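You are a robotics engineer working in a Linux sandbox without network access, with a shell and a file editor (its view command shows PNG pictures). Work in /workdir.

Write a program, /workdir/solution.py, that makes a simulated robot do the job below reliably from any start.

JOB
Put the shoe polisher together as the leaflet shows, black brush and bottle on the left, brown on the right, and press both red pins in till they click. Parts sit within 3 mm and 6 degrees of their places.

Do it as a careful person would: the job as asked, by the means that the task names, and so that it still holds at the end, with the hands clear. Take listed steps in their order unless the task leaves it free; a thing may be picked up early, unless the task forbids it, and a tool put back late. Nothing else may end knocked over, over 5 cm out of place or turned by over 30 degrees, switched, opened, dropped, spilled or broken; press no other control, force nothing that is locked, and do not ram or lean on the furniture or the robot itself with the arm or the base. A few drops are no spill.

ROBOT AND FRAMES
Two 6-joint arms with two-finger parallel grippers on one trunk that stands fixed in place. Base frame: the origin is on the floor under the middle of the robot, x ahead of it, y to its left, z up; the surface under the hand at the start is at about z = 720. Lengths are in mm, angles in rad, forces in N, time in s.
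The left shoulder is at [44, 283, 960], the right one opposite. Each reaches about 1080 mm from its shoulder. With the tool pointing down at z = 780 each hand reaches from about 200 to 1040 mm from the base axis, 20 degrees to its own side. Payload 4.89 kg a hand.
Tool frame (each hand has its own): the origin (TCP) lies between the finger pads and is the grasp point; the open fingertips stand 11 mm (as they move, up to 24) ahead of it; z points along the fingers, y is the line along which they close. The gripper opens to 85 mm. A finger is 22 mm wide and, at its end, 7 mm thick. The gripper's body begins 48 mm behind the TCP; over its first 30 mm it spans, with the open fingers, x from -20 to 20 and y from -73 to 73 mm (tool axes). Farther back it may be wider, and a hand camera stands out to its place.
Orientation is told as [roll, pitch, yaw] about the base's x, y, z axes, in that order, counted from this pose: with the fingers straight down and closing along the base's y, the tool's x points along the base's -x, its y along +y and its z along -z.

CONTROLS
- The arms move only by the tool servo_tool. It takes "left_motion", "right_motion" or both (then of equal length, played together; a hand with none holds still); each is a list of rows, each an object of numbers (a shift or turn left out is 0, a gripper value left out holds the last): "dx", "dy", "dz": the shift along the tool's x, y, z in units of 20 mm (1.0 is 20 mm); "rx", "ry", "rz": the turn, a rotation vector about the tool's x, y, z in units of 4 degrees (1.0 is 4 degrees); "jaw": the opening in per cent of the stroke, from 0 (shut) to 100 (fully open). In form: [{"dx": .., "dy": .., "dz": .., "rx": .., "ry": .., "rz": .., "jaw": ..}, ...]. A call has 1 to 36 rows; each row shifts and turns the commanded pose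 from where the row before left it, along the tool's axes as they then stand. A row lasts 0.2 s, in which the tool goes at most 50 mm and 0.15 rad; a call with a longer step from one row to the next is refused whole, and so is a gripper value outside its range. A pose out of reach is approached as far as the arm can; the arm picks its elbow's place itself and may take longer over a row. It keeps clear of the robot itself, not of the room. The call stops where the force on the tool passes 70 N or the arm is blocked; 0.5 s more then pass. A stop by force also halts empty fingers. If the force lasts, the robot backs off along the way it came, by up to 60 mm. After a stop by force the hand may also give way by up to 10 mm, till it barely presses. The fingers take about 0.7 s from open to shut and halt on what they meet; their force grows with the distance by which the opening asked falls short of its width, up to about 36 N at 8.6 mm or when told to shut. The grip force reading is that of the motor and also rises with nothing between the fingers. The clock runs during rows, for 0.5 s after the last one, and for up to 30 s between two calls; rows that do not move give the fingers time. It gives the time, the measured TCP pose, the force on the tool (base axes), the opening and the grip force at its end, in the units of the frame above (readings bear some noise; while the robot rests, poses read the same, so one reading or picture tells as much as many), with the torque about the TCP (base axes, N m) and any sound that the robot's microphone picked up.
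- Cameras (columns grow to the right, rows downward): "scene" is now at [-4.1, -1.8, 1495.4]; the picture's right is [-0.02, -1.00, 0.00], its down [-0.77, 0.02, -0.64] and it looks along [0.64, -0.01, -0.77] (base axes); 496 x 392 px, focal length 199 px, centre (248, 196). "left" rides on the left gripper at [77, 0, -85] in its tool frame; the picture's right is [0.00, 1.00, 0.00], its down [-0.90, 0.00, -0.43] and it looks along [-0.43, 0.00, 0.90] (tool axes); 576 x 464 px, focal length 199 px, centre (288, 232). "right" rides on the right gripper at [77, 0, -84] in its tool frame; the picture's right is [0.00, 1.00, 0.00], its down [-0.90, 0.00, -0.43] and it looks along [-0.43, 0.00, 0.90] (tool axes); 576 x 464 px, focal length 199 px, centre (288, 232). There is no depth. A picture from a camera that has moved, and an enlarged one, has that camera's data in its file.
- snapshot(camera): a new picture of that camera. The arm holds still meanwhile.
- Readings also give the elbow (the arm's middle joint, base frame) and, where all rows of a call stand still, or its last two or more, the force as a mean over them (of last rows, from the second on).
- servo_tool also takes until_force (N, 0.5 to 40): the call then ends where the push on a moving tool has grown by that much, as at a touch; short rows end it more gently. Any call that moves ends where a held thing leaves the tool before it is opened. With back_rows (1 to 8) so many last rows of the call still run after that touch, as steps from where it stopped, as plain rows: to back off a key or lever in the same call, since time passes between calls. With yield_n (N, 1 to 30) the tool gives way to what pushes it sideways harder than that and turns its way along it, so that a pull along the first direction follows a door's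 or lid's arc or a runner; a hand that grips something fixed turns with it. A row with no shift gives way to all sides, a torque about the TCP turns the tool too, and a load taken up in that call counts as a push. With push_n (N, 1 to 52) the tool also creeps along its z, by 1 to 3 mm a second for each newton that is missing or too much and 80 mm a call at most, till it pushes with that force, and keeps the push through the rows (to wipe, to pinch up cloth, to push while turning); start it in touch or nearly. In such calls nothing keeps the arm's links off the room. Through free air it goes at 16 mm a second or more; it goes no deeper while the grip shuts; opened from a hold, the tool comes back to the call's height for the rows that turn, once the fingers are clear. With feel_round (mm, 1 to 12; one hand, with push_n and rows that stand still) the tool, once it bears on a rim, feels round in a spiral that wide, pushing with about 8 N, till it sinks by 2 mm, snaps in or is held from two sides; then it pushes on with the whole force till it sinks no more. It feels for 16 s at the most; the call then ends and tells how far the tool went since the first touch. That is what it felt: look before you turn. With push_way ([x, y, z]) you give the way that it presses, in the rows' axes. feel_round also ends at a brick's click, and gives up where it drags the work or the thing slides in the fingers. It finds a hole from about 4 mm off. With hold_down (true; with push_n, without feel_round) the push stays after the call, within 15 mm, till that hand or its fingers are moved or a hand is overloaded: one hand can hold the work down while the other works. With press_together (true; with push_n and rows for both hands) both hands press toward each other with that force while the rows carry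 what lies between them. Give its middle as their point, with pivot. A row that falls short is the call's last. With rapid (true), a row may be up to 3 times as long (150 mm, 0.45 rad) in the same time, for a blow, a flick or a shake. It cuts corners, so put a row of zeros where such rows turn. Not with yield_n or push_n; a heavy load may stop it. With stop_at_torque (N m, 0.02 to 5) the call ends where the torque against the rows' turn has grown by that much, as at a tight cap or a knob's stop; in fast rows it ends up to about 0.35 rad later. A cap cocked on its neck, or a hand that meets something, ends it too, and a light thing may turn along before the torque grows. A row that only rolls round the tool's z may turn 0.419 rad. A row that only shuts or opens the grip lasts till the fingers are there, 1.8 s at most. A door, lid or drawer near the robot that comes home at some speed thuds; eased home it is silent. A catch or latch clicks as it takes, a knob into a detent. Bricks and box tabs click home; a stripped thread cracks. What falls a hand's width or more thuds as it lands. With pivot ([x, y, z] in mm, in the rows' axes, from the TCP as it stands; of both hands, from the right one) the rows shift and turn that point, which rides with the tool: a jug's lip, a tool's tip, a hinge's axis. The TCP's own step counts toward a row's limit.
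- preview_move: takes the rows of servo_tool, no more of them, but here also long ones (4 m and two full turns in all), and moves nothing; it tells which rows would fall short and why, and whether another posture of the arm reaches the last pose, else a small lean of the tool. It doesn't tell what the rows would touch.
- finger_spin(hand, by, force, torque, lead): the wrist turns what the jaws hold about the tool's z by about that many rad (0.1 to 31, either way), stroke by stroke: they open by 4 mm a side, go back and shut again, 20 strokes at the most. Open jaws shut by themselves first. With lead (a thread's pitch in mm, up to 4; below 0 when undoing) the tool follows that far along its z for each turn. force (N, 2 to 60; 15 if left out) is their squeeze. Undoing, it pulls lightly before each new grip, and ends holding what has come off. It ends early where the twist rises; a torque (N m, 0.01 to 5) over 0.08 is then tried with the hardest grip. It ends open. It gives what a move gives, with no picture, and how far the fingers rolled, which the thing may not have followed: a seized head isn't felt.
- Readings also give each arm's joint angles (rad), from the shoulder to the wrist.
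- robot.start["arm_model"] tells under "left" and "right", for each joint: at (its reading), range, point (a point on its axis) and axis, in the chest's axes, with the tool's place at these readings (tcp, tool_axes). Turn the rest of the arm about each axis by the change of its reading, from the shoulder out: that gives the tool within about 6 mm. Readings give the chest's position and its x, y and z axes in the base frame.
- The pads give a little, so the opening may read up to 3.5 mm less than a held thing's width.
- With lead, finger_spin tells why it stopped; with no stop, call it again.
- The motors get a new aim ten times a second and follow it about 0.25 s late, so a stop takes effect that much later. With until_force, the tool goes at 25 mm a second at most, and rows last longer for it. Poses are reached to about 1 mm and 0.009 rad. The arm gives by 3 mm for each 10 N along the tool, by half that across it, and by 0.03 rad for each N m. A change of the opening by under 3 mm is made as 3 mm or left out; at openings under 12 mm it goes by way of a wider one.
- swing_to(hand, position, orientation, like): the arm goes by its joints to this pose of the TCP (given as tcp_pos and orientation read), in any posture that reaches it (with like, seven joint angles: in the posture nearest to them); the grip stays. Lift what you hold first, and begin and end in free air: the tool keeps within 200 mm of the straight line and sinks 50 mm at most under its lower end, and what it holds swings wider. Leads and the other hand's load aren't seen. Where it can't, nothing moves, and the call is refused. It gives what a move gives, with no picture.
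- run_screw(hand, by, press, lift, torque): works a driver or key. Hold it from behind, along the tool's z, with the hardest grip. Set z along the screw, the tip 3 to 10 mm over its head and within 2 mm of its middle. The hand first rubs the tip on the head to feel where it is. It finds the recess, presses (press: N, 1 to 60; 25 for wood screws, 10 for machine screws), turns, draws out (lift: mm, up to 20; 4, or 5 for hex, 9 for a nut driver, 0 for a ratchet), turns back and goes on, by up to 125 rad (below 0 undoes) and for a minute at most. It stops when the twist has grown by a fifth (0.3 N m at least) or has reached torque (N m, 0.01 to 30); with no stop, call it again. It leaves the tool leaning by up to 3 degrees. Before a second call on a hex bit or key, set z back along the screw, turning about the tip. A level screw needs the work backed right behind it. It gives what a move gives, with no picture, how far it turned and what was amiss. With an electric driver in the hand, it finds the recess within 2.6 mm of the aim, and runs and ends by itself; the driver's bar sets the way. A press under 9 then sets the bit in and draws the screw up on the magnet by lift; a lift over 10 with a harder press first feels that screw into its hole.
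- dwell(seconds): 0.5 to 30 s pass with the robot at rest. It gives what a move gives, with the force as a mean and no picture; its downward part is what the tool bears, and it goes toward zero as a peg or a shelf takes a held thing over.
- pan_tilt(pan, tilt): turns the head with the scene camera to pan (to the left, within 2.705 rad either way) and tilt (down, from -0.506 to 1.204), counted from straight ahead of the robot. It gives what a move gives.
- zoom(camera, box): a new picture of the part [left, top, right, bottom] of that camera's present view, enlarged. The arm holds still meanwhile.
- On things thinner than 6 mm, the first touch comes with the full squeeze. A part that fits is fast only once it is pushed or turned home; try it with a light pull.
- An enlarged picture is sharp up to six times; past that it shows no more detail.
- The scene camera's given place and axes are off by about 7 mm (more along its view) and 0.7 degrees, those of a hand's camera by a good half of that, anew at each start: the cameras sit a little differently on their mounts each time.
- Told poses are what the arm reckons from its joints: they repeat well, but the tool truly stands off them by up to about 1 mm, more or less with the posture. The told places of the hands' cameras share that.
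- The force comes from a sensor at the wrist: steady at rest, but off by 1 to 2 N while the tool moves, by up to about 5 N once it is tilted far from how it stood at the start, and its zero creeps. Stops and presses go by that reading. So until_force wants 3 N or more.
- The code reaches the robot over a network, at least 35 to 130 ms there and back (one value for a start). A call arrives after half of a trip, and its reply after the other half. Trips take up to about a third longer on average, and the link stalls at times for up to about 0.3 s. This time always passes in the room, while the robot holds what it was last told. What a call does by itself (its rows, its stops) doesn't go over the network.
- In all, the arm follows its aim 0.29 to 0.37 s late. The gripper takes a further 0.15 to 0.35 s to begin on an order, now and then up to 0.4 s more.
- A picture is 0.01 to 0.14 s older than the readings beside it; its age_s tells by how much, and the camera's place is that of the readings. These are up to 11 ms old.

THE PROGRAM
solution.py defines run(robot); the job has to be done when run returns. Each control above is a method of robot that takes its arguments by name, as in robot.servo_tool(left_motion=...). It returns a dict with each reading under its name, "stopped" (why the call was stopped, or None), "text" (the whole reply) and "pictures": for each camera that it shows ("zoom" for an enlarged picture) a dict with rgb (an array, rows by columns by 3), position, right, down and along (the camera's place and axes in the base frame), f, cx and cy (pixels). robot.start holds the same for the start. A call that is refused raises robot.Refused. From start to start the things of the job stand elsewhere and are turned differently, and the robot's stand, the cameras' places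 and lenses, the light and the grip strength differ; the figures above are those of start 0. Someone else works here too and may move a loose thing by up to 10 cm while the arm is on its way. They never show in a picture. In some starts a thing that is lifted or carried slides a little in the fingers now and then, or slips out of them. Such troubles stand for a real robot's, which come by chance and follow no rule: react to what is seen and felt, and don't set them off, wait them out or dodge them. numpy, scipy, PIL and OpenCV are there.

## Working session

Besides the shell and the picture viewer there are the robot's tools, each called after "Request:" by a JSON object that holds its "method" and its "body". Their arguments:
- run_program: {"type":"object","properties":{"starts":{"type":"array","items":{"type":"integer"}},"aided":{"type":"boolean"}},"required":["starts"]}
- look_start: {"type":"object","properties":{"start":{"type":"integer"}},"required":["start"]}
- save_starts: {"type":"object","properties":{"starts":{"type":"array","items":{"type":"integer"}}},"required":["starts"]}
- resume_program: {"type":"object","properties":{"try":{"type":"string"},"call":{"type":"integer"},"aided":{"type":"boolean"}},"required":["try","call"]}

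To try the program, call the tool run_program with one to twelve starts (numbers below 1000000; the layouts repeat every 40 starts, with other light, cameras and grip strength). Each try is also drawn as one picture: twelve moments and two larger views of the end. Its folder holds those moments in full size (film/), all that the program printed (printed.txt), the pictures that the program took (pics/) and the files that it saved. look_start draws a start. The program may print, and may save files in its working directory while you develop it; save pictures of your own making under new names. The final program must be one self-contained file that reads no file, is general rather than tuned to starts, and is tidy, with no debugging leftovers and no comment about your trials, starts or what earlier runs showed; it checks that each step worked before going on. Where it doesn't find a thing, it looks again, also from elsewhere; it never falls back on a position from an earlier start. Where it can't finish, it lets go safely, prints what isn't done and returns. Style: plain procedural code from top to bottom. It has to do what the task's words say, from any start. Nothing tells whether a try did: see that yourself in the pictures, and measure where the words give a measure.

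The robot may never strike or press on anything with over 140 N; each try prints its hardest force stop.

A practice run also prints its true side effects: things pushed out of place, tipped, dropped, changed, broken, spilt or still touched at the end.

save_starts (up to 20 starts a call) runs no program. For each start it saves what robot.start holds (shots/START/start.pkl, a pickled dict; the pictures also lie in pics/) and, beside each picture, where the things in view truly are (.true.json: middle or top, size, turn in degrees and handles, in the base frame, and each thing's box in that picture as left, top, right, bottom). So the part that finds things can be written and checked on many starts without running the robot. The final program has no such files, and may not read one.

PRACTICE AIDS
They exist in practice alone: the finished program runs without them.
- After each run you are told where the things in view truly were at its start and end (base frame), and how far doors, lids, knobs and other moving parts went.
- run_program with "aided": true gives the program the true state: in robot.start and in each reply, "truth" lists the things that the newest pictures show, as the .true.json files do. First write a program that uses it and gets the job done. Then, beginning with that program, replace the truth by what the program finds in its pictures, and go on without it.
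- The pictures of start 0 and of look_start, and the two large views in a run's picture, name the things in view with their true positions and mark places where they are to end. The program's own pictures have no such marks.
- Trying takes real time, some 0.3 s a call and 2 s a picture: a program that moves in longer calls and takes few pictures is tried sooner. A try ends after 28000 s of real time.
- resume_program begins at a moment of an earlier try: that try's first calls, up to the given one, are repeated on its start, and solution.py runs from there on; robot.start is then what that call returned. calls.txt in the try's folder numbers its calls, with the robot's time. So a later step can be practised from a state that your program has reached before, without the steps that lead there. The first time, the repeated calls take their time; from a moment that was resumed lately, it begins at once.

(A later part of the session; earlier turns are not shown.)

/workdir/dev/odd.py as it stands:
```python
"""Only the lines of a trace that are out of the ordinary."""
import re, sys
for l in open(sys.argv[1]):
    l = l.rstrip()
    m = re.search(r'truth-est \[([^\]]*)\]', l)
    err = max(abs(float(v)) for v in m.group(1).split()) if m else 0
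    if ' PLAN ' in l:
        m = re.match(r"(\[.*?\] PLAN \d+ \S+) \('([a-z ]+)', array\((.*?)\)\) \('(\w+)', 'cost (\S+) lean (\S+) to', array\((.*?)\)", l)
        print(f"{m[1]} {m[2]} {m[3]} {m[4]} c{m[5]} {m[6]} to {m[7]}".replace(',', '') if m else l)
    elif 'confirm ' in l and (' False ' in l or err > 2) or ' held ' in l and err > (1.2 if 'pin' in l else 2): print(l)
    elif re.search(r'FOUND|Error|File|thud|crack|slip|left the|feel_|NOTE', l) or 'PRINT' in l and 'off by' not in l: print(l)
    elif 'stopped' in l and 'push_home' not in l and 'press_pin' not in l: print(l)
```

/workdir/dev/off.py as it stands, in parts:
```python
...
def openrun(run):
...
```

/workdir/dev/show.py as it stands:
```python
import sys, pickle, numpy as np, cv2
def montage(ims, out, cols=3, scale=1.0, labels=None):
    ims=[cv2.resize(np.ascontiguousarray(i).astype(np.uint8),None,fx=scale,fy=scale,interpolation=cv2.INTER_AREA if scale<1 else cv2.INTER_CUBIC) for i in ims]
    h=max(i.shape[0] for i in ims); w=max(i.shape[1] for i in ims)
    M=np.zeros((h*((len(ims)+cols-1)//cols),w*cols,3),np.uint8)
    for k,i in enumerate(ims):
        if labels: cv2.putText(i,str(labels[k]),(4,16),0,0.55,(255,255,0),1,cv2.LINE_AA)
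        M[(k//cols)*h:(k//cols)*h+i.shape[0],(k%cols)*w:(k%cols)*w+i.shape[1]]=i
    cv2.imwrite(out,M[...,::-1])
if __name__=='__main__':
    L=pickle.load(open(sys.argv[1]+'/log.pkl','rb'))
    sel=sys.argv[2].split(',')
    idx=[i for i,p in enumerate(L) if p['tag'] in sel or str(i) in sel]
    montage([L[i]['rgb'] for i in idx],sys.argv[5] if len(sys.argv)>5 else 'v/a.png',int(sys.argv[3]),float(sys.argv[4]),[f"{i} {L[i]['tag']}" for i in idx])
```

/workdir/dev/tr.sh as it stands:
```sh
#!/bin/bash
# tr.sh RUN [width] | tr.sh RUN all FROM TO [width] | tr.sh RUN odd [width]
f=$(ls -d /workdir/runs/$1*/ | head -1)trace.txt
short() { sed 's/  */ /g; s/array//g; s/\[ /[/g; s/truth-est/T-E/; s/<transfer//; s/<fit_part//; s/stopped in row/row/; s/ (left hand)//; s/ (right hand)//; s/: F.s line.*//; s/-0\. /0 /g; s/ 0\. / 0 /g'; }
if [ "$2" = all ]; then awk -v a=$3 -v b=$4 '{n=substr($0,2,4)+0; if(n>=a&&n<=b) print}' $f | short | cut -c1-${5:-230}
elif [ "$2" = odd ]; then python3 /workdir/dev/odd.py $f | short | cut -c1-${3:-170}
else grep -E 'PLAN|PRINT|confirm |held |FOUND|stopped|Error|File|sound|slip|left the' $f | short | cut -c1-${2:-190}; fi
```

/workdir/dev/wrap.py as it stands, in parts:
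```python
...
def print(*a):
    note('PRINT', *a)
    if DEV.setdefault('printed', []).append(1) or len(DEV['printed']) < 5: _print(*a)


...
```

```bash
cd /workdir && export OMP_NUM_THREADS=1; cat > v/t.py <<'E'
import sys; sys.path.insert(0,'dev')
exec(open('dev/off.py').read())
R=openrun('024_start47')
print(R['pics'][170].keys())
for i in (128,130,132,134,153,159,166,168,170,171,172,220,221,250,361,368):
    p=R['pics'][i]; tr=p.get('truth') or []
    b=p['state']['base']['right']
    print(i,p['hand'],[(t['name'][:6],np.round(np.array(t['centre'])-(750,0,729),1).tolist(),t.get('turn')) for t in tr if any(k in t['name'] for k in ('flange','buff','spacer','pin')) and t['centre'][1]<b[1,3]])
print(b)
print(R['pics'][170]['truth'][0])
E
timeout 200 python3 v/t.py; dev/tr.sh 024_start47 all 322 356 210 | grep -v "look \|travel"
```

```text
dict_keys(['position', 'right', 'down', 'along', 'f', 'cx', 'cy', 'age_s', 'at', 'n', 'tag', 'hand', 'truth', 'state', 'screens', 'scale'])
128 right [('metal ', [0.0, -198.0, 66.0], None), ('yellow', [0.0, -241.0, 66.0], None), ('felt b', [0.0, -260.0, 66.0], None), ('metal ', [-15.0, -460.0, 18.0], None), ('red lo', [-131.0, -506.0, 7.0], None)]
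130 right [('metal ', [0.0, -198.0, 66.0], None), ('yellow', [0.0, -241.0, 66.0], None), ('felt b', [0.0, -260.0, 66.0], None), ('metal ', [-1.0, -319.0, 67.0], None), ('red lo', [-131.0, -506.0, 7.0], None)]
132 right [('metal ', [0.0, -198.0, 66.0], None), ('yellow', [0.0, -240.0, 66.0], None), ('felt b', [0.0, -259.0, 66.0], None), ('metal ', [0.0, -274.0, 66.0], None), ('red lo', [-131.0, -506.0, 7.0], None)]
134 scene [('metal ', [0.0, -198.0, 66.0], None), ('yellow', [0.0, -240.0, 66.0], None), ('felt b', [0.0, -259.0, 66.0], None), ('metal ', [0.0, -274.0, 66.0], None), ('red lo', [-131.0, -506.0, 7.0], None)]
153 left [('metal ', [0.0, -198.0, 66.0], None), ('yellow', [0.0, -240.0, 66.0], None), ('felt b', [0.0, -259.0, 66.0], None), ('metal ', [0.0, -274.0, 66.0], None), ('red lo', [-131.0, -506.0, 7.0], None)]
159 left [('metal ', [0.0, -198.0, 66.0], None), ('yellow', [0.0, -240.0, 66.0], None), ('felt b', [0.0, -259.0, 66.0], None), ('metal ', [0.0, -274.0, 66.0], None), ('red lo', [-131.0, -506.0, 7.0], None)]
166 left [('metal ', [0.0, -198.0, 66.0], None), ('yellow', [0.0, -240.0, 66.0], None), ('felt b', [0.0, -259.0, 66.0], None), ('metal ', [0.0, -274.0, 66.0], None), ('red lo', [0.0, -286.0, 107.0], None)]
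168 left [('metal ', [0.0, -198.0, 66.0], None), ('yellow', [0.0, -240.0, 66.0], None), ('felt b', [0.0, -259.0, 66.0], None), ('metal ', [0.0, -274.0, 66.0], None), ('red lo', [0.0, -286.0, 82.0], None)]
170 right [('metal ', [0.0, -198.0, 66.0], None), ('yellow', [0.0, -240.0, 66.0], None), ('felt b', [0.0, -259.0, 66.0], None), ('metal ', [0.0, -275.0, 66.0], None), ('red lo', [-2.0, -285.0, 85.0], None)]
171 right [('metal ', [0.0, -198.0, 66.0], None), ('yellow', [0.0, -240.0, 66.0], None), ('felt b', [0.0, -259.0, 66.0], None), ('metal ', [0.0, -275.0, 66.0], None), ('red lo', [-2.0, -285.0, 85.0], None)]
172 right [('metal ', [0.0, -198.0, 66.0], None), ('yellow', [0.0, -240.0, 66.0], None), ('felt b', [0.0, -259.0, 66.0], None), ('metal ', [0.0, -276.0, 66.0], None), ('red lo', [-2.0, -285.0, 85.0], None)]
220 right [('metal ', [0.0, -198.0, 66.0], None), ('yellow', [0.0, -240.0, 66.0], None), ('felt b', [0.0, -259.0, 66.0], None), ('metal ', [0.0, -276.0, 66.0], None), ('red lo', [1.0, -287.0, 82.0], None)]
221 right [('metal ', [0.0, -198.0, 66.0], None), ('yellow', [0.0, -240.0, 66.0], None), ('felt b', [0.0, -259.0, 66.0], None), ('metal ', [0.0, -276.0, 66.0], None), ('red lo', [1.0, -287.0, 82.0], None)]
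250 right [('metal ', [0.0, -198.0, 66.0], None), ('yellow', [0.0, -240.0, 66.0], None), ('felt b', [0.0, -259.0, 66.0], None), ('metal ', [0.0, -277.0, 66.0], None), ('red lo', [1.0, -287.0, 82.0], None)]
361 right [('metal ', [1.0, -198.0, 66.0], None), ('yellow', [1.0, -240.0, 66.0], None), ('felt b', [0.0, -259.0, 66.0], None), ('metal ', [1.0, -276.0, 66.0], None), ('red lo', [2.0, -287.0, 81.0], None)]
368 right [('metal ', [1.0, -198.0, 66.0], None), ('yellow', [1.0, -240.0, 66.0], None), ('felt b', [1.0, -259.0, 66.0], None), ('metal ', [1.0, -275.0, 66.0], None), ('red lo', [1.0, -286.0, 70.0], None)]
[[   1.      0.      0.    749.02]
 [  -0.      1.      0.   -118.94]
 [  -0.     -0.      1.    728.9 ]
 [   0.      0.      0.      1.  ]]
{'name': 'metal flange', 'centre': [750.0, -42.0, 795.0], 'size': [37.0, 37.0, 8.0], 'yaw': 180.0, 'tilt': 90, 'foot_top_z': [773.0, 816.0]}
[322 660.5] l set_jaw<let_go 3 rows jaw49 p [1.1 167.2 84.8] miss [-0.1 3.4 0 ] F [0.2, 1.0, -0.3] gap 48.8 
[323 661.8] l let_go<carry_out 3 rows p [1. 166.5 105.2] miss [-0.2 -3. 0.6] F [-0.1, -0.2, -1.2] gap 48.8 
[324 663.1] l let_go<carry_out 3 rows p [0.9 171.7 139.9] miss [-0.3 -0.4 0.6] F [-0.4, -0.1, -0.9] gap 48.8 
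[327 667.5] confirm flange [122, 123] True mark 0.71 [0. 153.9 65.8] moved [0.2 -0.1 -0.2] axis [1. 100. -1.] (T-E [0 0.1 0.2] tilt 90)
[331 672.6] watch 11 gu85 bl74 br75 pi69 pi64 fl71 gu84
[331 672.6] PLAN 11 3.9s ('flange', ([-15.2, -340.5, 18.4])) ('right', 'cost 1.1 lean 6/7 to', ([0., -154., 66.]), 'grip', ([-11. , 0 , 18.3]), 52.86, 48.86, '')
[335 682.5] confirm flange [127, 128] True mark 0.84 [-14.7 -340.3 18.4] moved [0.5 0.1 0 ] axis [0 100. -1.] (T-E [-0.3 0.3 -0.4] tilt 90)
[336 686.8] r take<carry_out 1 rows jaw53 p [-14.3 -357.7 72.5] miss [0.3 -0.1 0.4] F [-0.2, -0.2, 0.1] gap 53.1 
[337 688.6] r take<carry_out 5 rows until=6 p [-14.5 -354.8 45.8] miss [0. -0.3 0.5] F [-0.2, 0.4, 0.0] gap 53.1 
[338 690.1] r take<carry_out 4 rows until=6 p [-14.5 -353.9 37.8] miss [0.1 -0.3 0.4] F [0.0, 1.0, 0.1] gap 53.1 
[339 692.5] r set_jaw<take 5 rows jaw0 p [-14.4 -353.9 37.9] miss [0.2 -0.3 0.5] F [-0.1, 0.7, 0.5] gap 37.0 
[340 694.4] r take<carry_out 6 rows until=20 p [-14.8 -353.5 68.3] miss [-0.2 0.1 0.9] F [0.0, 1.1, -0.4] gap 37.0 
[344 703.5] held flange change [0.1 0.7 0.4] [-0.2 0.2 -0.4] (T-E [-0.3 0.6 0.8] tilt 90)
[346 711.4] r line_up<bring_home 4 rows p [0.6 -205.1 86.3] miss [0 0.1 0.6] F [0.3, 0.8, -1.1] gap 37.0 
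[347 714.9] r push_home<bring_home 13 rows until=10.0 p [0.9 -168.1 85.6] miss [0.4 -3.9 -0.1] F [0.2, -1.2, -3.7] gap 37.0 row 13
[348 716.6] r set_jaw<let_go 3 rows jaw49 p [1.3 -167.7 86.2] miss [0.8 0.4 0.5] F [0.0, 0.3, 0.1] gap 48.5 
[349 717.9] r let_go<carry_out 3 rows p [1. -170.3 105.6] miss [0.2 0.3 0 ] F [-0.3, 0.3, -0.6] gap 48.8 
[350 719.2] r let_go<carry_out 3 rows p [1. -174.9 141. ] miss [0.3 0 0.7] F [0.0, 0.3, -0.6] gap 48.8 
[353 723.4] confirm flange [131, 132] True mark 0.63 [0. -154.6 65.7] moved [-0.3 -0.1 -0.2] axis [2. 100. 1.] (T-E [0 0.6 0.3] tilt 90)
```

```bash
cd /workdir && export OMP_NUM_THREADS=1; for r in runs/02[0-4]_start*; do b=$(basename $r); dev/tr.sh $b all 0 9999 170 | grep -E "push_home<bring_home 9 rows until=6 |press_pin<secure<carry_out 2[0-9] rows" | head -4 | sed "s/^/$b /; s/push_home<bring_home 9 rows until=6//; s/press_pin<secure<carry_out//; s/gap.*heard/heard/" | cut -c1-130; done | awk '{printf "%s\n",$0}' | grep -v "22 rows.*snap" | cut -d' ' -f1,4- | head -70
```

```text
020_start10 l  p [-10. 185.9 102.7] miss [-0.2 0.3 8.2] F [0.8, 1.7, -0.6] gap 13.6 row 7
020_start10 r  p [0.3 -189.1 97.6] miss [0.3 1.2 4.8] F [-0.9, 1.8, -4.8] gap 13.6 row 9
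020_start10 r  21 rows until=35 p [0.8 -170.2 111.4] miss [0.8 0.3 13. ] F [-4.0, -2.7, 27.0] heard: snap
020_start12 l  p [-10. 186.2 96. ] miss [-0.2 0 0.2] F [0.4, 0.9, 2.7] gap 13.6 
020_start12 r  p [-9.8 -183.3 96.5] miss [0.1 -0.1 0.4] F [2.0, 0.6, 1.9] gap 13.6 
020_start13 l  p [11.3 185.9 95.3] miss [0. 0 0.4] F [-2.1, 1.5, 3.6] gap 13.6 
020_start13 r  p [-9.2 -185.6 101. ] miss [0.3 -0.5 4.4] F [0.5, 0.6, -2.6] gap 13.6 row 9
020_start14 l  p [8.5 182.4 96.1] miss [-0.5 0.2 0.6] F [0.4, 1.7, 4.4] gap 13.6 
020_start14 r  p [-10. -184.5 95.8] miss [-0.5 -0.2 0.2] F [-0.1, 3.3, 5.6] gap 13.6 
020_start15 l  p [-10.3 186.9 106.3] miss [0.5 -0.1 11.8] F [1.6, -0.4, 3.0] gap 13.6 row 7
020_start15 r  p [8.5 -181.7 96.6] miss [-0.4 0.2 0.8] F [0.9, -1.0, 3.3] gap 13.9 
020_start17 l  p [-10.9 185.5 97.9] miss [0.1 -0.2 0.9] F [-1.2, 1.3, 2.9] gap 14.0 
020_start18 r  p [1. -190.7 96.1] miss [-0.4 0 4.2] F [0.8, 0.0, -3.2] gap 13.7 row 9
022_start19 l  p [-10.2 185.4 96.3] miss [-0.6 0.3 0.8] F [0.4, 1.0, 1.5] gap 13.5 
022_start41 l  p [-11.9 186.7 102.8] miss [-0.2 -0.1 8.1] F [-1.2, 1.2, 2.2] gap 13.6 row 7
022_start41 r  p [-8.8 -184.8 103.4] miss [0.3 0 7.9] F [-0.1, 0.1, -1.0] gap 13.6 row 8
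022_start44 l  p [10.9 185.5 101.8] miss [-0.3 -0.2 8.1] F [1.7, 1.6, 0.6] gap 13.4 row 7
022_start44 r  p [-10.3 -186.1 101.1] miss [0.2 0.1 3.9] F [2.8, 1.4, 0.1] gap 13.4 row 9
022_start44 r  22 rows until=35 p [-0.8 -169.7 118.3] miss [-0.8 0.8 19.9] F [-2.8, 0.2, 2.7] gap 0.0 row 20
022_start46 l  p [-10.2 186.9 108. ] miss [0.3 -0.2 12.8] F [-1.4, -1.8, 1.2] gap 13.7 row 6
022_start46 r  p [-9.9 -183.1 102.1] miss [0.1 0.7 4.3] F [2.6, 0.5, -3.2] gap 13.7 row 9
022_start48 l  p [-10.8 186.6 95.9] miss [-0.5 0.2 0.6] F [0.6, -1.0, 4.8] gap 13.5 
022_start48 r  p [10.6 -183.7 103.7] miss [-0.9 -0.2 7.6] F [0.3, -0.1, 2.8] gap 13.5 row 7
022_start49 l  p [-11.5 186.4 99.5] miss [-0.1 0 4.5] F [1.4, 0.0, -0.7] gap 13.9 row 9
022_start49 r  p [10.9 -186.8 102.5] miss [-0.4 -0.1 8.4] F [-1.9, 0.1, 0.9] gap 13.6 row 8
022_start51 l  p [-10.7 187.7 96.4] miss [0 0.4 1. ] F [-0.6, 0.1, -0.6] gap 13.7 
022_start51 r  p [10.8 -185.2 96.1] miss [-0.6 -0.2 0.8] F [-0.9, 0.5, 0.5] gap 13.7 
024_start40 l  p [-10.8 184.5 94.9] miss [0.1 -0.2 1.2] F [-0.5, 1.9, 3.2] gap 14.1 
024_start40 r  p [-11.8 -185.1 99.6] miss [-0.3 -0.3 4.1] F [-1.3, -1.3, -1.2] gap 13.5 row 9
024_start42 r  p [-11.8 -183.2 101.4] miss [0.1 0.2 4.1] F [2.4, 1.0, 0.4] gap 13.5 row 9
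024_start43 l  p [-9.1 184.5 100.3] miss [-0.2 0.3 4.5] F [-1.1, 1.9, -2.6] gap 13.9 row 9
024_start43 r  p [11.6 -183.7 95.7] miss [-0.2 -0.1 0.1] F [1.3, -1.3, -0.6] gap 13.9 
024_start45 l  22 rows until=35 p [1.6 170.5 124.3] miss [1.6 0 25.9] F [-2.5, -0.5, 4.5] gap 0.0 row 18
024_start45 r  p [-12.2 -184.3 99. ] miss [-0.3 0.3 4.5] F [0.0, 1.6, -1.3] gap 13.7 row 9
024_start47 l  p [10.5 183.6 96.3] miss [-0.3 0.1 0.4] F [0.5, 0.1, 2.2] gap 13.9 
024_start47 r  p [-10.8 -184.9 99.4] miss [0. 0.2 4.2] F [1.0, 2.3, -2.1] gap 13.5 row 9
024_start47 r  22 rows until=35 p [5. -173.8 124.7] miss [5. -3.3 26.3] F [-0.5, -0.4, 4.2] gap 0.0 row 18
024_start52 l  p [-11. 185. 94.6] miss [0. -0.3 0.2] F [-4.8, -0.1, 0.3] gap 13.6 
024_start55 l  p [-10.6 185.6 100.8] miss [-0.4 -0.1 4.2] F [0.4, 0.7, -2.0] gap 13.6 row 9
024_start55 r  p [10.7 -183.7 100.7] miss [-0.3 -0.4 5.4] F [1.3, -0.3, -2.1] gap 13.6 row 9
024_start56 l  p [-0.1 188.6 94.4] miss [-0.1 0.6 4.1] F [0.0, 1.8, -5.5] gap 13.6 row 9
024_start56 r  p [-1.2 -188.6 92.6] miss [-0.3 0.2 1.3] F [-3.1, -2.4, 1.8] gap 13.6 awk: fatal: cannot open file `/workdir/runs/022_start45/trace.txt' for reading: No such file or directory
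awk: fatal: cannot open file `/workdir/runs/022_start56/trace.txt' for reading: No such file or directory
```

```bash
cd /workdir && cat src/50_plan.py
```

```text
# ---------------------------------------------------------------- planning

MOST_LEAN = 62
STAND_OFF = 55.0
CRUISE = 100.0


def pinch(point, closing, pointing, width, across, deep, cost):
    """A grip whose point of contact lies `across` from the pads' middle and `deep` behind the fingertips."""
    axes = np.c_[np.cross(closing, pointing), closing, pointing]
    pose = frame(point - axes @ vec(across, 0, fingertip(width) - deep), axes)
    return {'pose': pose, 'entry': pose, 'point': point, 'width': width, 'cost': cost}


def askew(grip, axis, degrees):
    """A grip that is entered a little aslant; the part squares itself as the fingers shut."""
    about = frame(grip['point'], grip['pose'][:3, :3])
    return dict(grip, entry=about @ frame(axes=turn(axis, degrees)) @ inv(about) @ grip['pose'],
                cost=grip['cost'] + 1 + 0.1 * abs(degrees))


def pinches(point, closing, pointing, width, leans, offsets, depths, cost=0.0):
    """Grips that lean about the closing direction; central and deep ones cost least."""
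    return [pinch(point, sign * closing, turn(closing, lean) @ pointing, width, across, deep,
                  cost + 0.04 * abs(across) + 0.08 * (max(depths) - deep))
            for sign in (1, -1) for lean in leans for across in offsets for deep in depths]


@lru_cache(maxsize=None)
def grips(name):
    form, centre = SHAPES[name], np.zeros(3)
    if form['kind'] == 'ring' and form['radius'] > 30:
        found = pinches(centre, Z, X, form['thickness'], (0,), (0,), (-16, -21, -26))
        chord = vec(np.sqrt(form['radius'] ** 2 - 40.3 ** 2), 0, 18.5 - form['thickness'] / 2)
        found += [pinch(chord, Y, turn(Y, lean) @ -Z, 80, 11, 0, 3.0) for lean in (35, 45)]
    elif form['kind'] == 'ring':
        width = 1.94 * form['radius']
        found = pinches(centre, Y, X, width, (0, 7, -7, 14, -14, 25, -25), (0, 5, -5, 8, -8, 9.5, -9.5, 11, -11), (3, 5, 8))
        found += pinches(centre, Y, X, width, (45, -45), (0, 7, -7, 9, -9), (2, 4, 6), 0.5)
        found += pinches(centre, Y, X, width, (90, -90), (0,), (2.5, 6), 0.5)
    elif form['kind'] == 'pin':
        found = pinches(centre, Y, -Z, 14, (35, 45, 55), (5, -5, 7, -7, 8.5, -8.5), (2.5, 3.3, 4, 5))
        found += pinches(centre, Y, -Z, 14, (0, 90), (0, 7, -7), (3, 5), 0.3)
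        found += pinches(-4 * Z, Y, -Z, 14, (125, 135), (0, 3, -3), (2, 3), 0.3)
        found += pinches(-10 * Z, Z, X, 36, (0,), (0, 4, -4, 7, -7), (3, 4.5), 1.0)
    elif form['kind'] == 'bottle':
        found = pinches(6 * Z, Y, -Z, 33.5, (0, 20, 35, 50), (0,), (3, 10))
        found += pinches(29 * Z, Y, -Z, 20, (0, 25, 45), (0,), (6,), 1.0)
    else:
        handle, tongue = form['blocks'][-1]['pose'][:3, 3], form['blocks'][-2]['pose'][:3, 3]
        found = pinches(handle, Y, -Z, 36, range(-30, 91, 10), (0, 4, -4, 7, -7, 9, -9), (2, 3.5, 5.5))
        found += pinches(handle, X, -Z, 14, (0, 45, -45), (0,), (-2, 5.5), 0.6)
        found += pinches(tongue, Y, -X, 60, range(-20, 71, 10), (0, 4, -4, 8, -8), (0, 2, 4), 1.0)
        coarse = pinches(handle, Y, -Z, 36, range(-30, 91, 15), (0, 6, -6), (4,))
        coarse += pinches(tongue, Y, -X, 60, range(-20, 71, 15), (0, 6, -6), (3,), 1.0)
        found += [askew(grip, axis, sign * degrees) for grip in coarse for sign in (1, -1)
                  for axis, degrees in ((X, 8), (X, 16), (Z, 14))]
    body = solids(form['blocks'])
    return [grip for grip in found if clearance(body, hand_cloud(wider(grip, 6)), grip['pose'], 2) > 0.8]


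def wider(grip, extra):
    return min(grip['width'] + extra, 85)


@lru_cache(maxsize=None)
def hand_cloud(opening):
    """Points on the hand's surface in the tool frame, closer together on the fingers."""
    points = []
    for piece in gripper_shape(opening):
        spacing = 4 if piece['half'][1] < 4 else 9 if piece['pose'][2, 3] > -70 else 16
        points += [solids([piece])['corners'][0], apply(piece['pose'], block_skin(piece, spacing)[:, :3]),
                   apply(piece['pose'], block_edges(piece, spacing)[:, 0])]
    return cloud(np.unique(np.vstack(points).round(2), axis=0))


def room(hand, poses, opening, group, within=8.0):
    """The least distance of hand and arm from a group of solids; -99 where a pose is out of reach."""
    least = within
    for pose in poses:
        arm = posture(hand, pose)
        if not arm:
            return -99.0
        least = min(clearance(group, hand_cloud(opening), pose, least), distance(group, arm['joints']).min() - 58)
        if least < -1:
            break
    return least


def load_room(form, poses, group, within=8.0):
    return min(clearance(group, form['cloud'], pose, within) for pose in poses)


def backed(pose, length):
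    return shifted(pose, -length * pose[:3, 2])


def lean_of(pose):
    return degrees_between(pose[:3, 2], -Z)


def twins(form, pose):
    """The poses in which a shape looks the same."""
    if form['kind'] == 'guard':
        return [pose]
    flips = (0, 180) if form['kind'] == 'ring' else (0,)
    level = pose[:3, :3] @ turn(Z, np.degrees(np.arctan2(-pose[2, 1], -pose[2, 0]))) if abs(pose[2, 2]) < 0.9 else pose[:3, :3]
    return np.array([frame(pose[:3, 3], level @ turn(X, flip) @ turn(Z, spin)) for flip in flips for spin in range(0, 360, 15)])


def stances(places, hold, like=None):
    """(cost, the part's pose, the tool's pose) for each way to hold a part so, the most upright first."""
    tools = np.asarray(places) @ hold
    leans = np.degrees(np.arccos(np.clip(-tools[:, 2, 2], -1, 1)))
    costs = (leans / 50) ** 2 + 2 * tools[:, 2, 1] ** 2 + 0.05 * (tools[:, 0, 0] - tools[:, 1, 0] * np.sign(tools[:, 1, 3]))
    if like is not None:
        costs += 0.5 * np.linalg.norm(tools[:, :3, :3] - like[:3, :3], axis=(1, 2))
    return [(costs[k], places[k], tools[k]) for k in np.argsort(costs) if leans[k] < MOST_LEAN]


def tightness(space):
    return np.inf if space < -1 else 4 * max(0.7 - space, 0) + 0.3 * max(2.5 - space, 0) + 0.04 * (8 - space)


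def cheapest(options, judge):
    """The best of options that come sorted by a lower bound of their cost."""
    best = {'cost': np.inf}
    for bound, *option in options:
        if bound + 0.25 >= best['cost']:
            break
        result = judge(*option)
        if result and bound + result['cost'] < best['cost']:
            best = dict(result, cost=bound + result['cost'])
    return best if best['cost'] < np.inf else None


def plan_pick(hand, thing, grip, options, around):
    """Where to take a thing with this grip, and how wide to open for it."""
    everything = join([around, solids(thing['form']['blocks'], thing['pose'])])

    def judge(place, pose):
        closed = room(hand, [pose], grip['width'], around)
        if closed < -1 or not posture(hand, shifted(pose, 30 * Z)):
            return None
        way_in = [backed(pose, length) for length in (0, 7, 16, 30, STAND_OFF)]
        space, opening = max((room(hand, way_in, wider(grip, extra), everything) + 0.02 * extra, wider(grip, extra))
                             for extra in ((16, 8) if grip['entry'] is grip['pose'] else (24, 16)))
        failures = sum(was == hand and np.linalg.norm(tried[:3, 3] - pose[:3, 3]) < 12 and
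                       np.linalg.norm(tried[:3, :3] - pose[:3, :3]) < 0.4 for was, tried in thing['tried'])
        return {'cost': tightness(min(closed, space - 0.3)) + 2.5 * failures, 'from': place, 'pick': pose, 'opening': opening}

    return cheapest(options, judge)


def plan_put(hand, form, goal, grip, options, around):
    """How to bring a part home with this grip and get the fingers away again."""
    everything = join([around, solids(form['blocks'], goal['pose'])])

    def judge(place, pose):
        way_in = [shifted(pose, -goal['way'] * length) for length in np.linspace(0, goal['travel'], 5)]
        closed = room(hand, way_in, grip['width'], around)
        if closed < -1 or not posture(hand, shifted(way_in[-1], 25 * Z)):
            return None
        way_out = [backed(pose, length) for length in (0, 7, 16, 30, STAND_OFF)]
        space, opening = max((room(hand, way_out, wider(grip, extra), everything) + 0.02 * extra, wider(grip, extra))
                             for extra in (12, 7, 4.5))
        return {'cost': tightness(min(closed, space + 1)), 'to': place, 'put': pose, 'release': opening}

    return cheapest(options, judge)


def lift_way(thing, *left_out):
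    """A direction in which a thing comes free of the others, or None."""
    group = join(known(thing, *left_out))
    upright = thing['form']['kind'] != 'ring' and thing['pose'][2, 2] > 0.97
    if upright and load_room(thing['form'], [thing['pose']], group) < -2:
        return Z
    for way in [Z] + [unit(Z + slant * turn(Z, angle) @ X) for slant in (0.6, 2) for angle in range(0, 360, 45)]:
        if load_room(thing['form'], [shifted(thing['pose'], way * length) for length in (8, 16, 30, 45)], group) > 0.5:
            return way
        if thing['form']['kind'] == 'ring' and cradle(thing['form'], thing['pose']):
            return None
    return None


def blocked(thing, goal, left_out=()):
    """The loose things that lie in the way of a part as it goes home."""
    way_in = [shifted(goal['pose'], -goal['way'] * length) for length in np.linspace(0, goal['travel'], 5)]
    return [other for other in without(loose(*PARTS), thing, *left_out)
            if load_room(thing['form'], way_in, solids(other['form']['blocks'], other['pose'])) < 3]


def plan(thing, goal, left_out=(), hands=HANDS, like=None):
    """The best hand and grip for taking a thing to its goal, or None.

    Without a goal only the pick is planned. A pick near the pose `like` is preferred.
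    """
    form, lift = thing['form'], lift_way(thing, *left_out)
    if lift is None or goal and blocked(thing, goal, left_out):
        return None
    around, sources = obstacles(thing, *left_out), twins(form, thing['pose'])
    end = goal['pose'] if goal else thing['pose']
    targets, options = twins(form, end), []
    for grip in grips(thing['name']):
        picks = stances(sources, grip['entry'], like)
        puts = picks and (stances(targets, grip['pose']) if goal else [(0.0,)])
        for hand in hands if puts else ():
            across = max(-SIDE[hand] * (thing['pose'][1, 3] + end[1, 3]), 0) / 300
            options.append((grip['cost'] + across + picks[0][0] + puts[0][0], hand, grip, picks, puts))

    def judge(hand, grip, picks, puts):
        pick = plan_pick(hand, thing, grip, picks, around)
        put = pick and (plan_put(hand, form, goal, grip, puts, around) if goal else {'cost': 0.0})
        return put and {**pick, **put, 'hand': hand, 'grip': grip, 'lift': lift, 'goal': goal,
                        'cost': pick['cost'] - picks[0][0] + put['cost'] - puts[0][0]}

    return cheapest(sorted(options, key=lambda option: option[0]), judge)


def route(hand, end, opening, load=None):
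    """Way points to a pose that keep the hand and its load off everything, after how much room they lack."""
    start, group = state['aim'][hand], join([obstacles(*[load[0]] if load else []), arm_solids(other_hand(hand))])
    home = apply(inv(state['base'][hand]), SHOULDER * (1, SIDE[hand], 1))

    def space(pose):
        least = room(hand, [pose], opening, group, 22)
        return min(least, load_room(load[0]['form'], [pose @ load[1]], group, 22)) if load else least

    def lowest(pose):
        points = hand_cloud(opening)['bunches'].reshape(-1, 3)
        return apply(pose, np.vstack([points, apply(load[1], load[0]['form']['hull'])]) if load else points)[:, 2].min()

    ends = [(pose[:3, 3], max(space(pose), 0)) for pose in (start, end)]
    far = apart(start, end) > 130
    rises = [max(CRUISE - lowest(pose), 0) * far for pose in (start, end)]
    ways = [(height, pull) for pull in (0, 70, 140) for height in (0, 40, 80, 130, 190)]
    best = (-np.inf, [end])
    for height, pull in ways if max(rises) else [(None, 0)] + ways:
        points = [end]
        if height is not None:
            level = min(start[2, 3] + rises[0], end[2, 3] + rises[1]) + height
            points = [shifted(pose, max(level - pose[2, 3], rise) * Z + pull * unit((home - pose[:3, 3]) * (1, 1, 0)))
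                      for pose, rise in zip((start, end), rises)] + points
        worst = 0.0
        for first, second in zip([start] + points, points):
            for pose in between(hand, first, second, 16):
                wanted = min([20.0] + [near - 1 + 0.1 * max(np.linalg.norm(pose[:3, 3] - spot) - 40, 0) +
                                       0.4 * np.linalg.norm(pose[:2, 3] - spot[:2]) for spot, near in ends])
                worst = min(worst, space(pose) - wanted)
                if worst <= best[0]:
                    break
        if worst > best[0]:
            best = (worst, points)
        if worst > -0.5:
            break
    return best


def travel(hand, end, opening=None, load=None):
    """Goes to a pose by a free way; tells whether it got there."""
    widest = round(max(gap(hand), opening or 0))
    stopped = move(hand, *route(hand, end, widest, load)[1], opening=opening, rest=2)
    if not stopped and close(end, tool(hand), 15, 0.1) and not close(end, tool(hand), 2.5, 0.02):
        stopped = move(hand, end, rest=1)
    return not stopped and close(end, tool(hand), 4, 0.04)
```

```bash
cd /workdir && export OMP_NUM_THREADS=1; for r in runs/01[5-9]_start* runs/02[0-4]_start*; do b=$(basename $r); [ -f $r/trace.txt ] || continue; grep -n "left the tool" $r/trace.txt | while IFS=: read n rest; do echo "== $b"; head -$n $r/trace.txt | grep PLAN | tail -1 | sed 's/array//g; s/  */ /g' | cut -c1-150;  sed -n "${n}p" $r/trace.txt | sed 's/  */ /g' | cut -c1-100; tail -n +$n $r/trace.txt | grep -A1 -m1 "FOUND" | tail -1 | sed 's/  */ /g' | cut -c1-110; done; done
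```

```text
== 018_start0
[ 255 454.0] PLAN 8 6.6s ('flange', ([-15. , 340.5, 18.4])) ('left', 'cost 1.1 lean 8/7 to', ([ 0., 154., 66.]), 'grip', ([-11. , 0. , 20.3]), 52.86, 
[ 266 483.0] l travel<line_up<bring_home 12 rows p [ -5.2 254.9 137.9] miss [-5. 50.5 52.8] F [0.7, 
[ 282 507.1] flange [-11. 320.5 8.4] [ -2. -25. 97.] (truth-est [-2. -0.5 1.6] tilt 20)
== 018_start0
[ 412 762.9] PLAN 14 0.2s ('black bottle', ([-141.1, 270.4, 37.7])) ('left', 'cost -0.1 lean 0/0 to', ([ 0. , 29. , 115.1]), 'grip', ([ 0. , 0. , 19.7
[ 423 780.2] l travel<line_up<bring_home 17 rows p [-93.8 188.2 196.8] miss [-93.7 160.3 35.6] F [1.
[ 440 805.7] look 176 scene head_views<keep_watch<assemble
== 019_start0
[ 393 794.0] PLAN 11 1.4s ('pin', ([-100.3, -378.5, 6.7])) ('right', 'cost 2.5 lean 45/45 to', ([ 0. , -166.5, 89.8]), 'grip', ([-8.5, 0. , 21.5]), 30
[ 403 817.1] r travel<line_up<bring_home 26 rows p [ -17.1 -199.9 136.4] miss [ -6.4 -14.9 11. ] F [
[ 419 842.6] pin [ 12.4 -195.8 7.3] [ 98. -18. -1.] (truth-est [ 0.5 0. -0.4] tilt 90)
== 019_start11
[ 122 248.3] PLAN 3 11.9s ('guard', ([ 20.1, -273.3, 11.7])) ('left', 'cost 2.3 lean 10/5 to', ([-140. , 360. , 7.7]), 'grip', ([-61.1, 0. , 22. ]), 6
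[ 132 280.7] l take<transfer<carry_out 6 rows until=20 p [ -6.4 -195.8 48.4] miss [-0.3 0.3 -0.6] F 
== 019_start9
[ 283 584.0] PLAN 7 0.1s ('buff', ([ 95.1, -402.4, 41.8])) ('right', 'cost 0.5 lean 0/0 to', ([ 0., -139., 66.]), 'grip', ([ 0. , 0. , 40.6]), 38, 26.
[ 293 602.6] r travel<line_up<bring_home 17 rows p [ 30.3 -268.3 223.6] miss [ 30. -61.8 117.1] F [0
[ 309 626.9] buff [ 38.4 -332.6 44.7] [ 3. -100. 2.] (truth-est [-0.4 -0.4 -0.7] tilt 89)
== 020_start14
[ 259 531.8] PLAN 8 0.1s ('buff', ([ 95.3, -402.2, 41.5])) ('right', 'cost 0.5 lean 0/0 to', ([ 0., -139., 66.]), 'grip', ([ 0. , 0. , 40.6]), 38, 26.
[ 269 550.0] r travel<line_up<bring_home 15 rows p [ 0.1 -206.4 165.3] miss [-0. 0.1 58.1] F [0.4, -
[ 285 577.4] buff [ 15.5 -247.2 43.1] [ -0. 100. 0.] (truth-est [-0.5 0.2 -0.1] tilt 90)
== 022_start19
[ 209 499.3] PLAN 6 0.2s ('buff', ([ 94.9, 402. , 42.2])) ('left', 'cost 0.5 lean 0/0 to', ([ 0., 139., 66.]), 'grip', ([ 0. , 0. , 40.6]), 38, 26.5, 
[ 219 521.0] l travel<line_up<bring_home 15 rows p [ 66.4 345. 184.1] miss [ 67.3 138.5 76.9] F [-0.
[ 235 550.9] buff [ 94.6 402.3 43.4] [ -0. 100. 0.] (truth-est [ 0.4 -0.3 -0.4] tilt 90)
== 022_start19
[ 557 1321.9] PLAN 19 0.3s ('guard', ([-140.4, 88.6, 6.8])) ('right', 'cost 1.7 lean 54/10 to', ([ 38., -116., 74.]), 'grip', ([23.4, 0. , 70.2]), 52,
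[ 567 1346.2] r travel<line_up<bring_home 51 rows p [-139.9 17.4 251.9] miss [-166.7 133.4 71.9] F [
[ 621 1483.0] look 232 scene head_views<keep_watch<assemble
== 022_start41
[ 214 469.4] PLAN 6 0.1s ('buff', ([ 95. , 402.2, 41.9])) ('left', 'cost 0.5 lean 0/0 to', ([ 0., 139., 66.]), 'grip', ([ 0. , 0. , 40.6]), 38, 26.5, 
[ 224 490.6] l travel<line_up<bring_home 15 rows p [ 26.1 262.3 183.9] miss [26.6 55.8 77.2] F [-0.3
[ 241 526.4] buff [ 36.6 264.2 16.2] [12. -5. 99.] (truth-est [-0.6 -0.2 -0.2] tilt 173)
== 022_start41
[ 277 604.9] PLAN 9 0.2s ('buff', ([ 36.6, 264.2, 16.2])) ('right', 'cost 5.3 lean 38/45 to', ([ 0., -139., 66.]), 'grip', ([16.3, 0. , 28.9]), 85, 85
[ 287 632.5] r travel<line_up<bring_home 26 rows p [ 0.6 -215.1 154.7] miss [ 0.6 0.1 56.3] F [-0.4,
[ 313 704.9] buff [ -12.2 -198.3 42.7] [ 13. -99. -3.] (truth-est [ 0.2 -1.7 0.3] tilt 111)
== 022_start41
[ 316 704.9] PLAN 11 0.1s ('buff', ([ -12.2, -198.3, 42.7])) ('right', 'cost 0.8 lean 15/0 to', ([ 0., -139., 66.]), 'grip', ([ 0. , 0. , 40.6]), 38, 
[ 327 732.5] r take<transfer<carry_out 6 rows until=20 p [ -11.6 -196.6 107.3] miss [0.1 0. 0.7] F [
[ 381 837.4] look 153 scene head_views<keep_watch<assemble
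== 022_start41
[ 316 704.9] PLAN 11 0.1s ('buff', ([ -12.2, -198.3, 42.7])) ('right', 'cost 0.8 lean 15/0 to', ([ 0., -139., 66.]), 'grip', ([ 0. , 0. , 40.6]), 38, 
[ 329 735.0] r take<transfer<carry_out 2 rows p [ -17.2 -217.7 159. ] miss [ 0.2 0.3 -1.7] F [0.7, -
[ 381 837.4] look 153 scene head_views<keep_watch<assemble
== 022_start41
[ 337 747.6] PLAN 12 0.3s ('buff', ([ -18.8, -199.8, 43.5])) ('right', 'cost 4.4 lean 22/45 to', ([ 0., -139., 66.]), 'grip', ([16.3, 0. , 28.9]), 85,
[ 347 768.8] r travel<line_up<bring_home 11 rows p [ -2.5 -211.8 138. ] miss [-2.5 4.1 39.8] F [0.1,
[ 381 837.4] look 153 scene head_views<keep_watch<assemble
== 022_start46
[ 475 1107.0] PLAN 15 0.2s ('guard', ([193.7, 225.9, 4.6])) ('left', 'cost 1.7 lean 36/30 to', ([ 38., 116., 74.]), 'grip', ([-43.2, 0. , 60.7]), 44, 
[ 485 1130.3] l travel<line_up<bring_home 22 rows p [199.5 289.1 139.9] miss [168.7 173.1 -41. ] F [
[ 501 1160.8] guard [185.3 246.6 5.1] [-2. 90. 44.] (truth-est [-0.3 -0.6 -1.1] tilt 64)
```

```bash
cd /workdir && export OMP_NUM_THREADS=1; dev/tr.sh 024_start52 odd 170 | head -40; dev/tr.sh 024_start52 200 | grep PLAN | cut -c1-150 | head -30; dev/tr.sh 022_start19 200 | grep PLAN | grep guard | cut -c1-150; tail -12 runs/022_start19/printed.txt
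```

```text
[24 35.4] NOTE calib left True [599.2 -69.2 729.5] [1.1 1.4 1.1]
[25 41.5] l travel<feel_height<calibration_tour 24 rows jaw0 p [-36.5 -0.3 145.1] miss [-0.5 -0.3 0.4] F [0.1, 0.2, -0.2] gap 0.0
[26 44.7] l feel_height<calibration_tour<survey 16 rows until=5 p [-36.2 -0.4 119.1] miss [-0.2 -0.4 13.4] F [0.1, 0.6, 0.1] gap 0.0 row 14
[27 46.2] l feel_height<calibration_tour<survey 4 rows push_=4 p [-36.2 -0.4 119. ] miss [-0.2 -0.4 -0.1] F [-0.4, 1.3, 4.1] gap 0.0
[28 47.3] l feel_height<calibration_tour<survey 2 rows p [-37. 0.3 187.3] miss [-0.7 0.7 -1.7] F [0.2, 0.5, -0.8] gap 0.0
[28 47.3] NOTE calib left True [599.4 -69.1 728.8] [1.1 1. 1.7]
[48 79.8] NOTE calib right True [598.4 -69.7 730.5] [1. -0.7 8.5]
[49 86.0] r travel<feel_height<calibration_tour 24 rows jaw0 p [-36.1 -0.2 144.3] miss [-0.1 -0.2 -0.4] F [-0.1, -0.2, -0.1] gap 0.0
[50 89.2] r feel_height<calibration_tour<survey 16 rows until=5 p [-36.3 -0.1 118.4] miss [-0.3 -0.1 12.7] F [0.3, 0.3, 0.9] gap 0.0 row 13
[51 90.7] r feel_height<calibration_tour<survey 4 rows push_=4 p [-36.4 -0.1 118.4] miss [-0.4 -0.1 0 ] F [-0.2, 0.0, 3.4] gap 0.0
[52 91.7] r feel_height<calibration_tour<survey 2 rows p [-36.2 -0.2 187.3] miss [0.2 -0.1 -1.1] F [-0.1, 0.3, -0.5] gap 0.0
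[52 91.7] NOTE calib right True [598.6 -69.9 729.2] [1.2 -1.4 9.7]
[57 96.6] FOUND 47.6s missing {}
[60 96.6] PLAN 0 1.0s flange [-15.1 290. 18.9] left c0.5 0/0 to [0. 78. 66.]
[86 178.6] PLAN 1 0.5s flange [-15.2 -290.3 17.9] right c0.5 0/0 to [0. -78. 66.]
[112 228.4] PLAN 2 0.1s black brush [94.6 334.2 44. ] left c0.7 2/0 to [0. 97. 66.]
[139 284.6] PLAN 3 0.1s brown brush [94.4 -334.8 44.5] right c0.7 3/0 to [0. -97. 66.]
[167 340.6] PLAN 4 4.1s spacer [-15.1 390.1 12.7] left c1.1 2/0 to [0. 120. 66.]
[193 396.9] PLAN 5 3.9s spacer [-15.2 -389.8 11.7] right c1.2 2/0 to [0. -120. 66.]
[219 452.0] PLAN 6 0.2s buff [94.5 401.5 42.5] left c0.5 0/0 to [0. 139. 66.]
[245 498.8] PLAN 7 0.0s buff [94.8 -402.4 41.8] right c0.5 0/0 to [0. -139. 66.]
[271 546.9] PLAN 8 4.0s flange [-15.2 340. 18.7] left c1.0 6/7 to [0. 154. 66.]
[297 601.7] PLAN 9 4.7s flange [-15.1 -340.7 17.9] right c1.1 4/7 to [0. -154. 66.]
[323 657.3] PLAN 10 0.8s pin [-47.1 414.3 7.2] left c2.6 48/45 to [0. 166.5 89.8]
[360 739.1] PLAN 11 2.5s brown bottle [-127. -243. 37.5] right c-0.1 0/0 to [-155. -60. 37.]
[373 761.2] PRINT The brown bottle slipped out of the fingers.
[373 761.2] NOTE forget None ['brown bottle'] transfer<carry_out<assemble
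[377 764.9] NOTE search 0
[387 785.2] FOUND 0.7s missing {}
[390 785.2] PLAN 13 1.0s pin [-57.2 -263.2 6.9] right c2.6 36/55 to [0. -166.5 89.8]
[426 862.3] PLAN 14 0.0s black bottle [-63.7 245.4 37.7] left c-0.1 1/0 to [0. 29. 115.1]
[457 917.4] PLAN 15 0.0s brown bottle [-134.7 -202.2 37.7] right c-0.1 0/0 to [0. -29. 115.1]
[488 975.7] PLAN 16 2.0s guard [184.1 -213.6 4.4] right c0.6 6/5 to [-140. -240. 7.7]
[511 1019.6] PLAN 17 0.1s guard [-140.4 -241.8 6.8] right c1.5 44/20 to [38. 116. 74.]
[522 1039.1] r travel<line_up<bring_home 30 rows p [-141.9 -312. 226.6] miss [-172.7 -428. 45.8] F [-0.2, 0.6, -0.7] gap 0.0 heard: thud, thud
[524 1041.7] PRINT The guard slipped out of the fingers.
[524 1041.7] NOTE forget None ['guard'] transfer<carry_out<assemble
[528 1045.8] NOTE search 0
[538 1062.3] FOUND 0.8s missing {'guard': 1}
[541 1062.3] NOTE search 1
[60 96.6] PLAN 0 1.0s ('flange', ([-15.1, 290. , 18.9])) ('left', 'cost 0.5 lean 0/0 to', ([0., 78., 66.]), 'grip', ([0. , 0 , 18.3]), 52.86, 48.86, '
[86 178.6] PLAN 1 0.5s ('flange', ([-15.2, -290.3, 17.9])) ('right', 'cost 0.5 lean 0/0 to', ([0., -78., 66.]), 'grip', ([0. , 0 , 18.3]), 52.86, 48.8
[112 228.4] PLAN 2 0.1s ('black brush', ([94.6, 334.2, 44. ])) ('left', 'cost 0.7 lean 2/0 to', ([0., 97., 66.]), 'grip', ([0., 0., 45.]), 46, 37, '')
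[139 284.6] PLAN 3 0.1s ('brown brush', ([94.4, -334.8, 44.5])) ('right', 'cost 0.7 lean 3/0 to', ([0., -97., 66.]), 'grip', ([0., 0., 45.]), 46, 37, 
[167 340.6] PLAN 4 4.1s ('spacer', ([-15.1, 390.1, 12.7])) ('left', 'cost 1.1 lean 2/0 to', ([0., 120., 66.]), 'grip', ([-9.5, 0 , 21.4]), 33.22, 37.2
[193 396.9] PLAN 5 3.9s ('spacer', ([-15.2, -389.8, 11.7])) ('right', 'cost 1.2 lean 2/0 to', ([0., -120., 66.]), 'grip', ([11. , 0 , 21.4]), 41.22, 3
[219 452.0] PLAN 6 0.2s ('buff', ([94.5, 401.5, 42.5])) ('left', 'cost 0.5 lean 0/0 to', ([0., 139., 66.]), 'grip', ([0. , 0 , 40.6]), 38, 26.5, '')
[245 498.8] PLAN 7 0.0s ('buff', ([94.8, -402.4, 41.8])) ('right', 'cost 0.5 lean 0/0 to', ([0., -139., 66.]), 'grip', ([0. , 0 , 40.6]), 38, 26.5, ''
[271 546.9] PLAN 8 4.0s ('flange', ([-15.2, 340. , 18.7])) ('left', 'cost 1.0 lean 6/7 to', ([0., 154., 66.]), 'grip', ([-11. , 0 , 18.3]), 52.86, 48.
[297 601.7] PLAN 9 4.7s ('flange', ([-15.1, -340.7, 17.9])) ('right', 'cost 1.1 lean 4/7 to', ([0., -154., 66.]), 'grip', ([-11. , 0 , 20.3]), 52.86, 
[323 657.3] PLAN 10 0.8s ('pin', ([-47.1, 414.3, 7.2])) ('left', 'cost 2.6 lean 48/45 to', ([0. , 166.5, 89.8]), 'grip', ([-8.5, 0 , 20.8]), 22, 21, '
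[360 739.1] PLAN 11 2.5s ('brown bottle', ([-127. , -243. , 37.5])) ('right', 'cost -0.1 lean 0/0 to', ([-155., -60., 37.]), 'grip', ([0. , 0 , 19.7])
[390 785.2] PLAN 13 1.0s ('pin', ([-57.2, -263.2, 6.9])) ('right', 'cost 2.6 lean 36/55 to', ([0. , -166.5, 89.8]), 'grip', ([-8.5, 0 , 21.5]), 30, 26
[426 862.3] PLAN 14 0.0s ('black bottle', ([-63.7, 245.4, 37.7])) ('left', 'cost -0.1 lean 1/0 to', ([0. , 29. , 115.1]), 'grip', ([0. , 0 , 19.7]), 4
[457 917.4] PLAN 15 0.0s ('brown bottle', ([-134.7, -202.2, 37.7])) ('right', 'cost -0.1 lean 0/0 to', ([0. , -29. , 115.1]), 'grip', ([0. , 0 , 19.7]
[488 975.7] PLAN 16 2.0s ('guard', ([184.1, -213.6, 4.4])) ('right', 'cost 0.6 lean 6/5 to', ([-140. , -240. , 7.7]), 'grip', ([-64.3, 0 , 22.8]), 52,
[511 1019.6] PLAN 17 0.1s ('guard', ([-140.4, -241.8, 6.8])) ('right', 'cost 1.5 lean 44/20 to', ([38., 116., 74.]), 'grip', ([-31.8, 0 , 66.9]), 52, 
[504 1184.7] PLAN 17 0.2s ('guard', ([118.6, -243.2, 60.6])) ('right', 'cost 0.5 lean 11/10 to', ([38., 116., 74.]), 'grip', ([-4.8, 0 , 75.2]), 52, 4
[534 1259.9] PLAN 18 5.1s ('guard', ([186.7, 86.6, 1.8])) ('left', 'cost 2.3 lean 10/15 to', ([-140. , 90. , 7.7]), 'grip', ([59.4, 0 , 33.8]), 76, 72
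[557 1321.9] PLAN 19 0.3s ('guard', ([-140.4, 88.6, 6.8])) ('right', 'cost 1.7 lean 54/10 to', ([38., -116., 74.]), 'grip', ([23.4, 0 , 70.2]), 52, 48
[591 1407.0] PLAN 21 7.0s ('guard', ([-131. , 15.1, 26. ])) ('left', 'cost 7.4 lean 62/30 to', ([38., -116., 74.]), 'grip', ([20.4, 0 , 73. ]), 60, 48
[634 1527.2] PLAN 23 7.2s ('guard', ([-131.1, 15.1, 25.9])) ('left', 'cost 7.4 lean 62/30 to', ([38., -116., 74.]), 'grip', ([20.4, 0 , 73. ]), 60, 48
The buff slipped out of the fingers.
```

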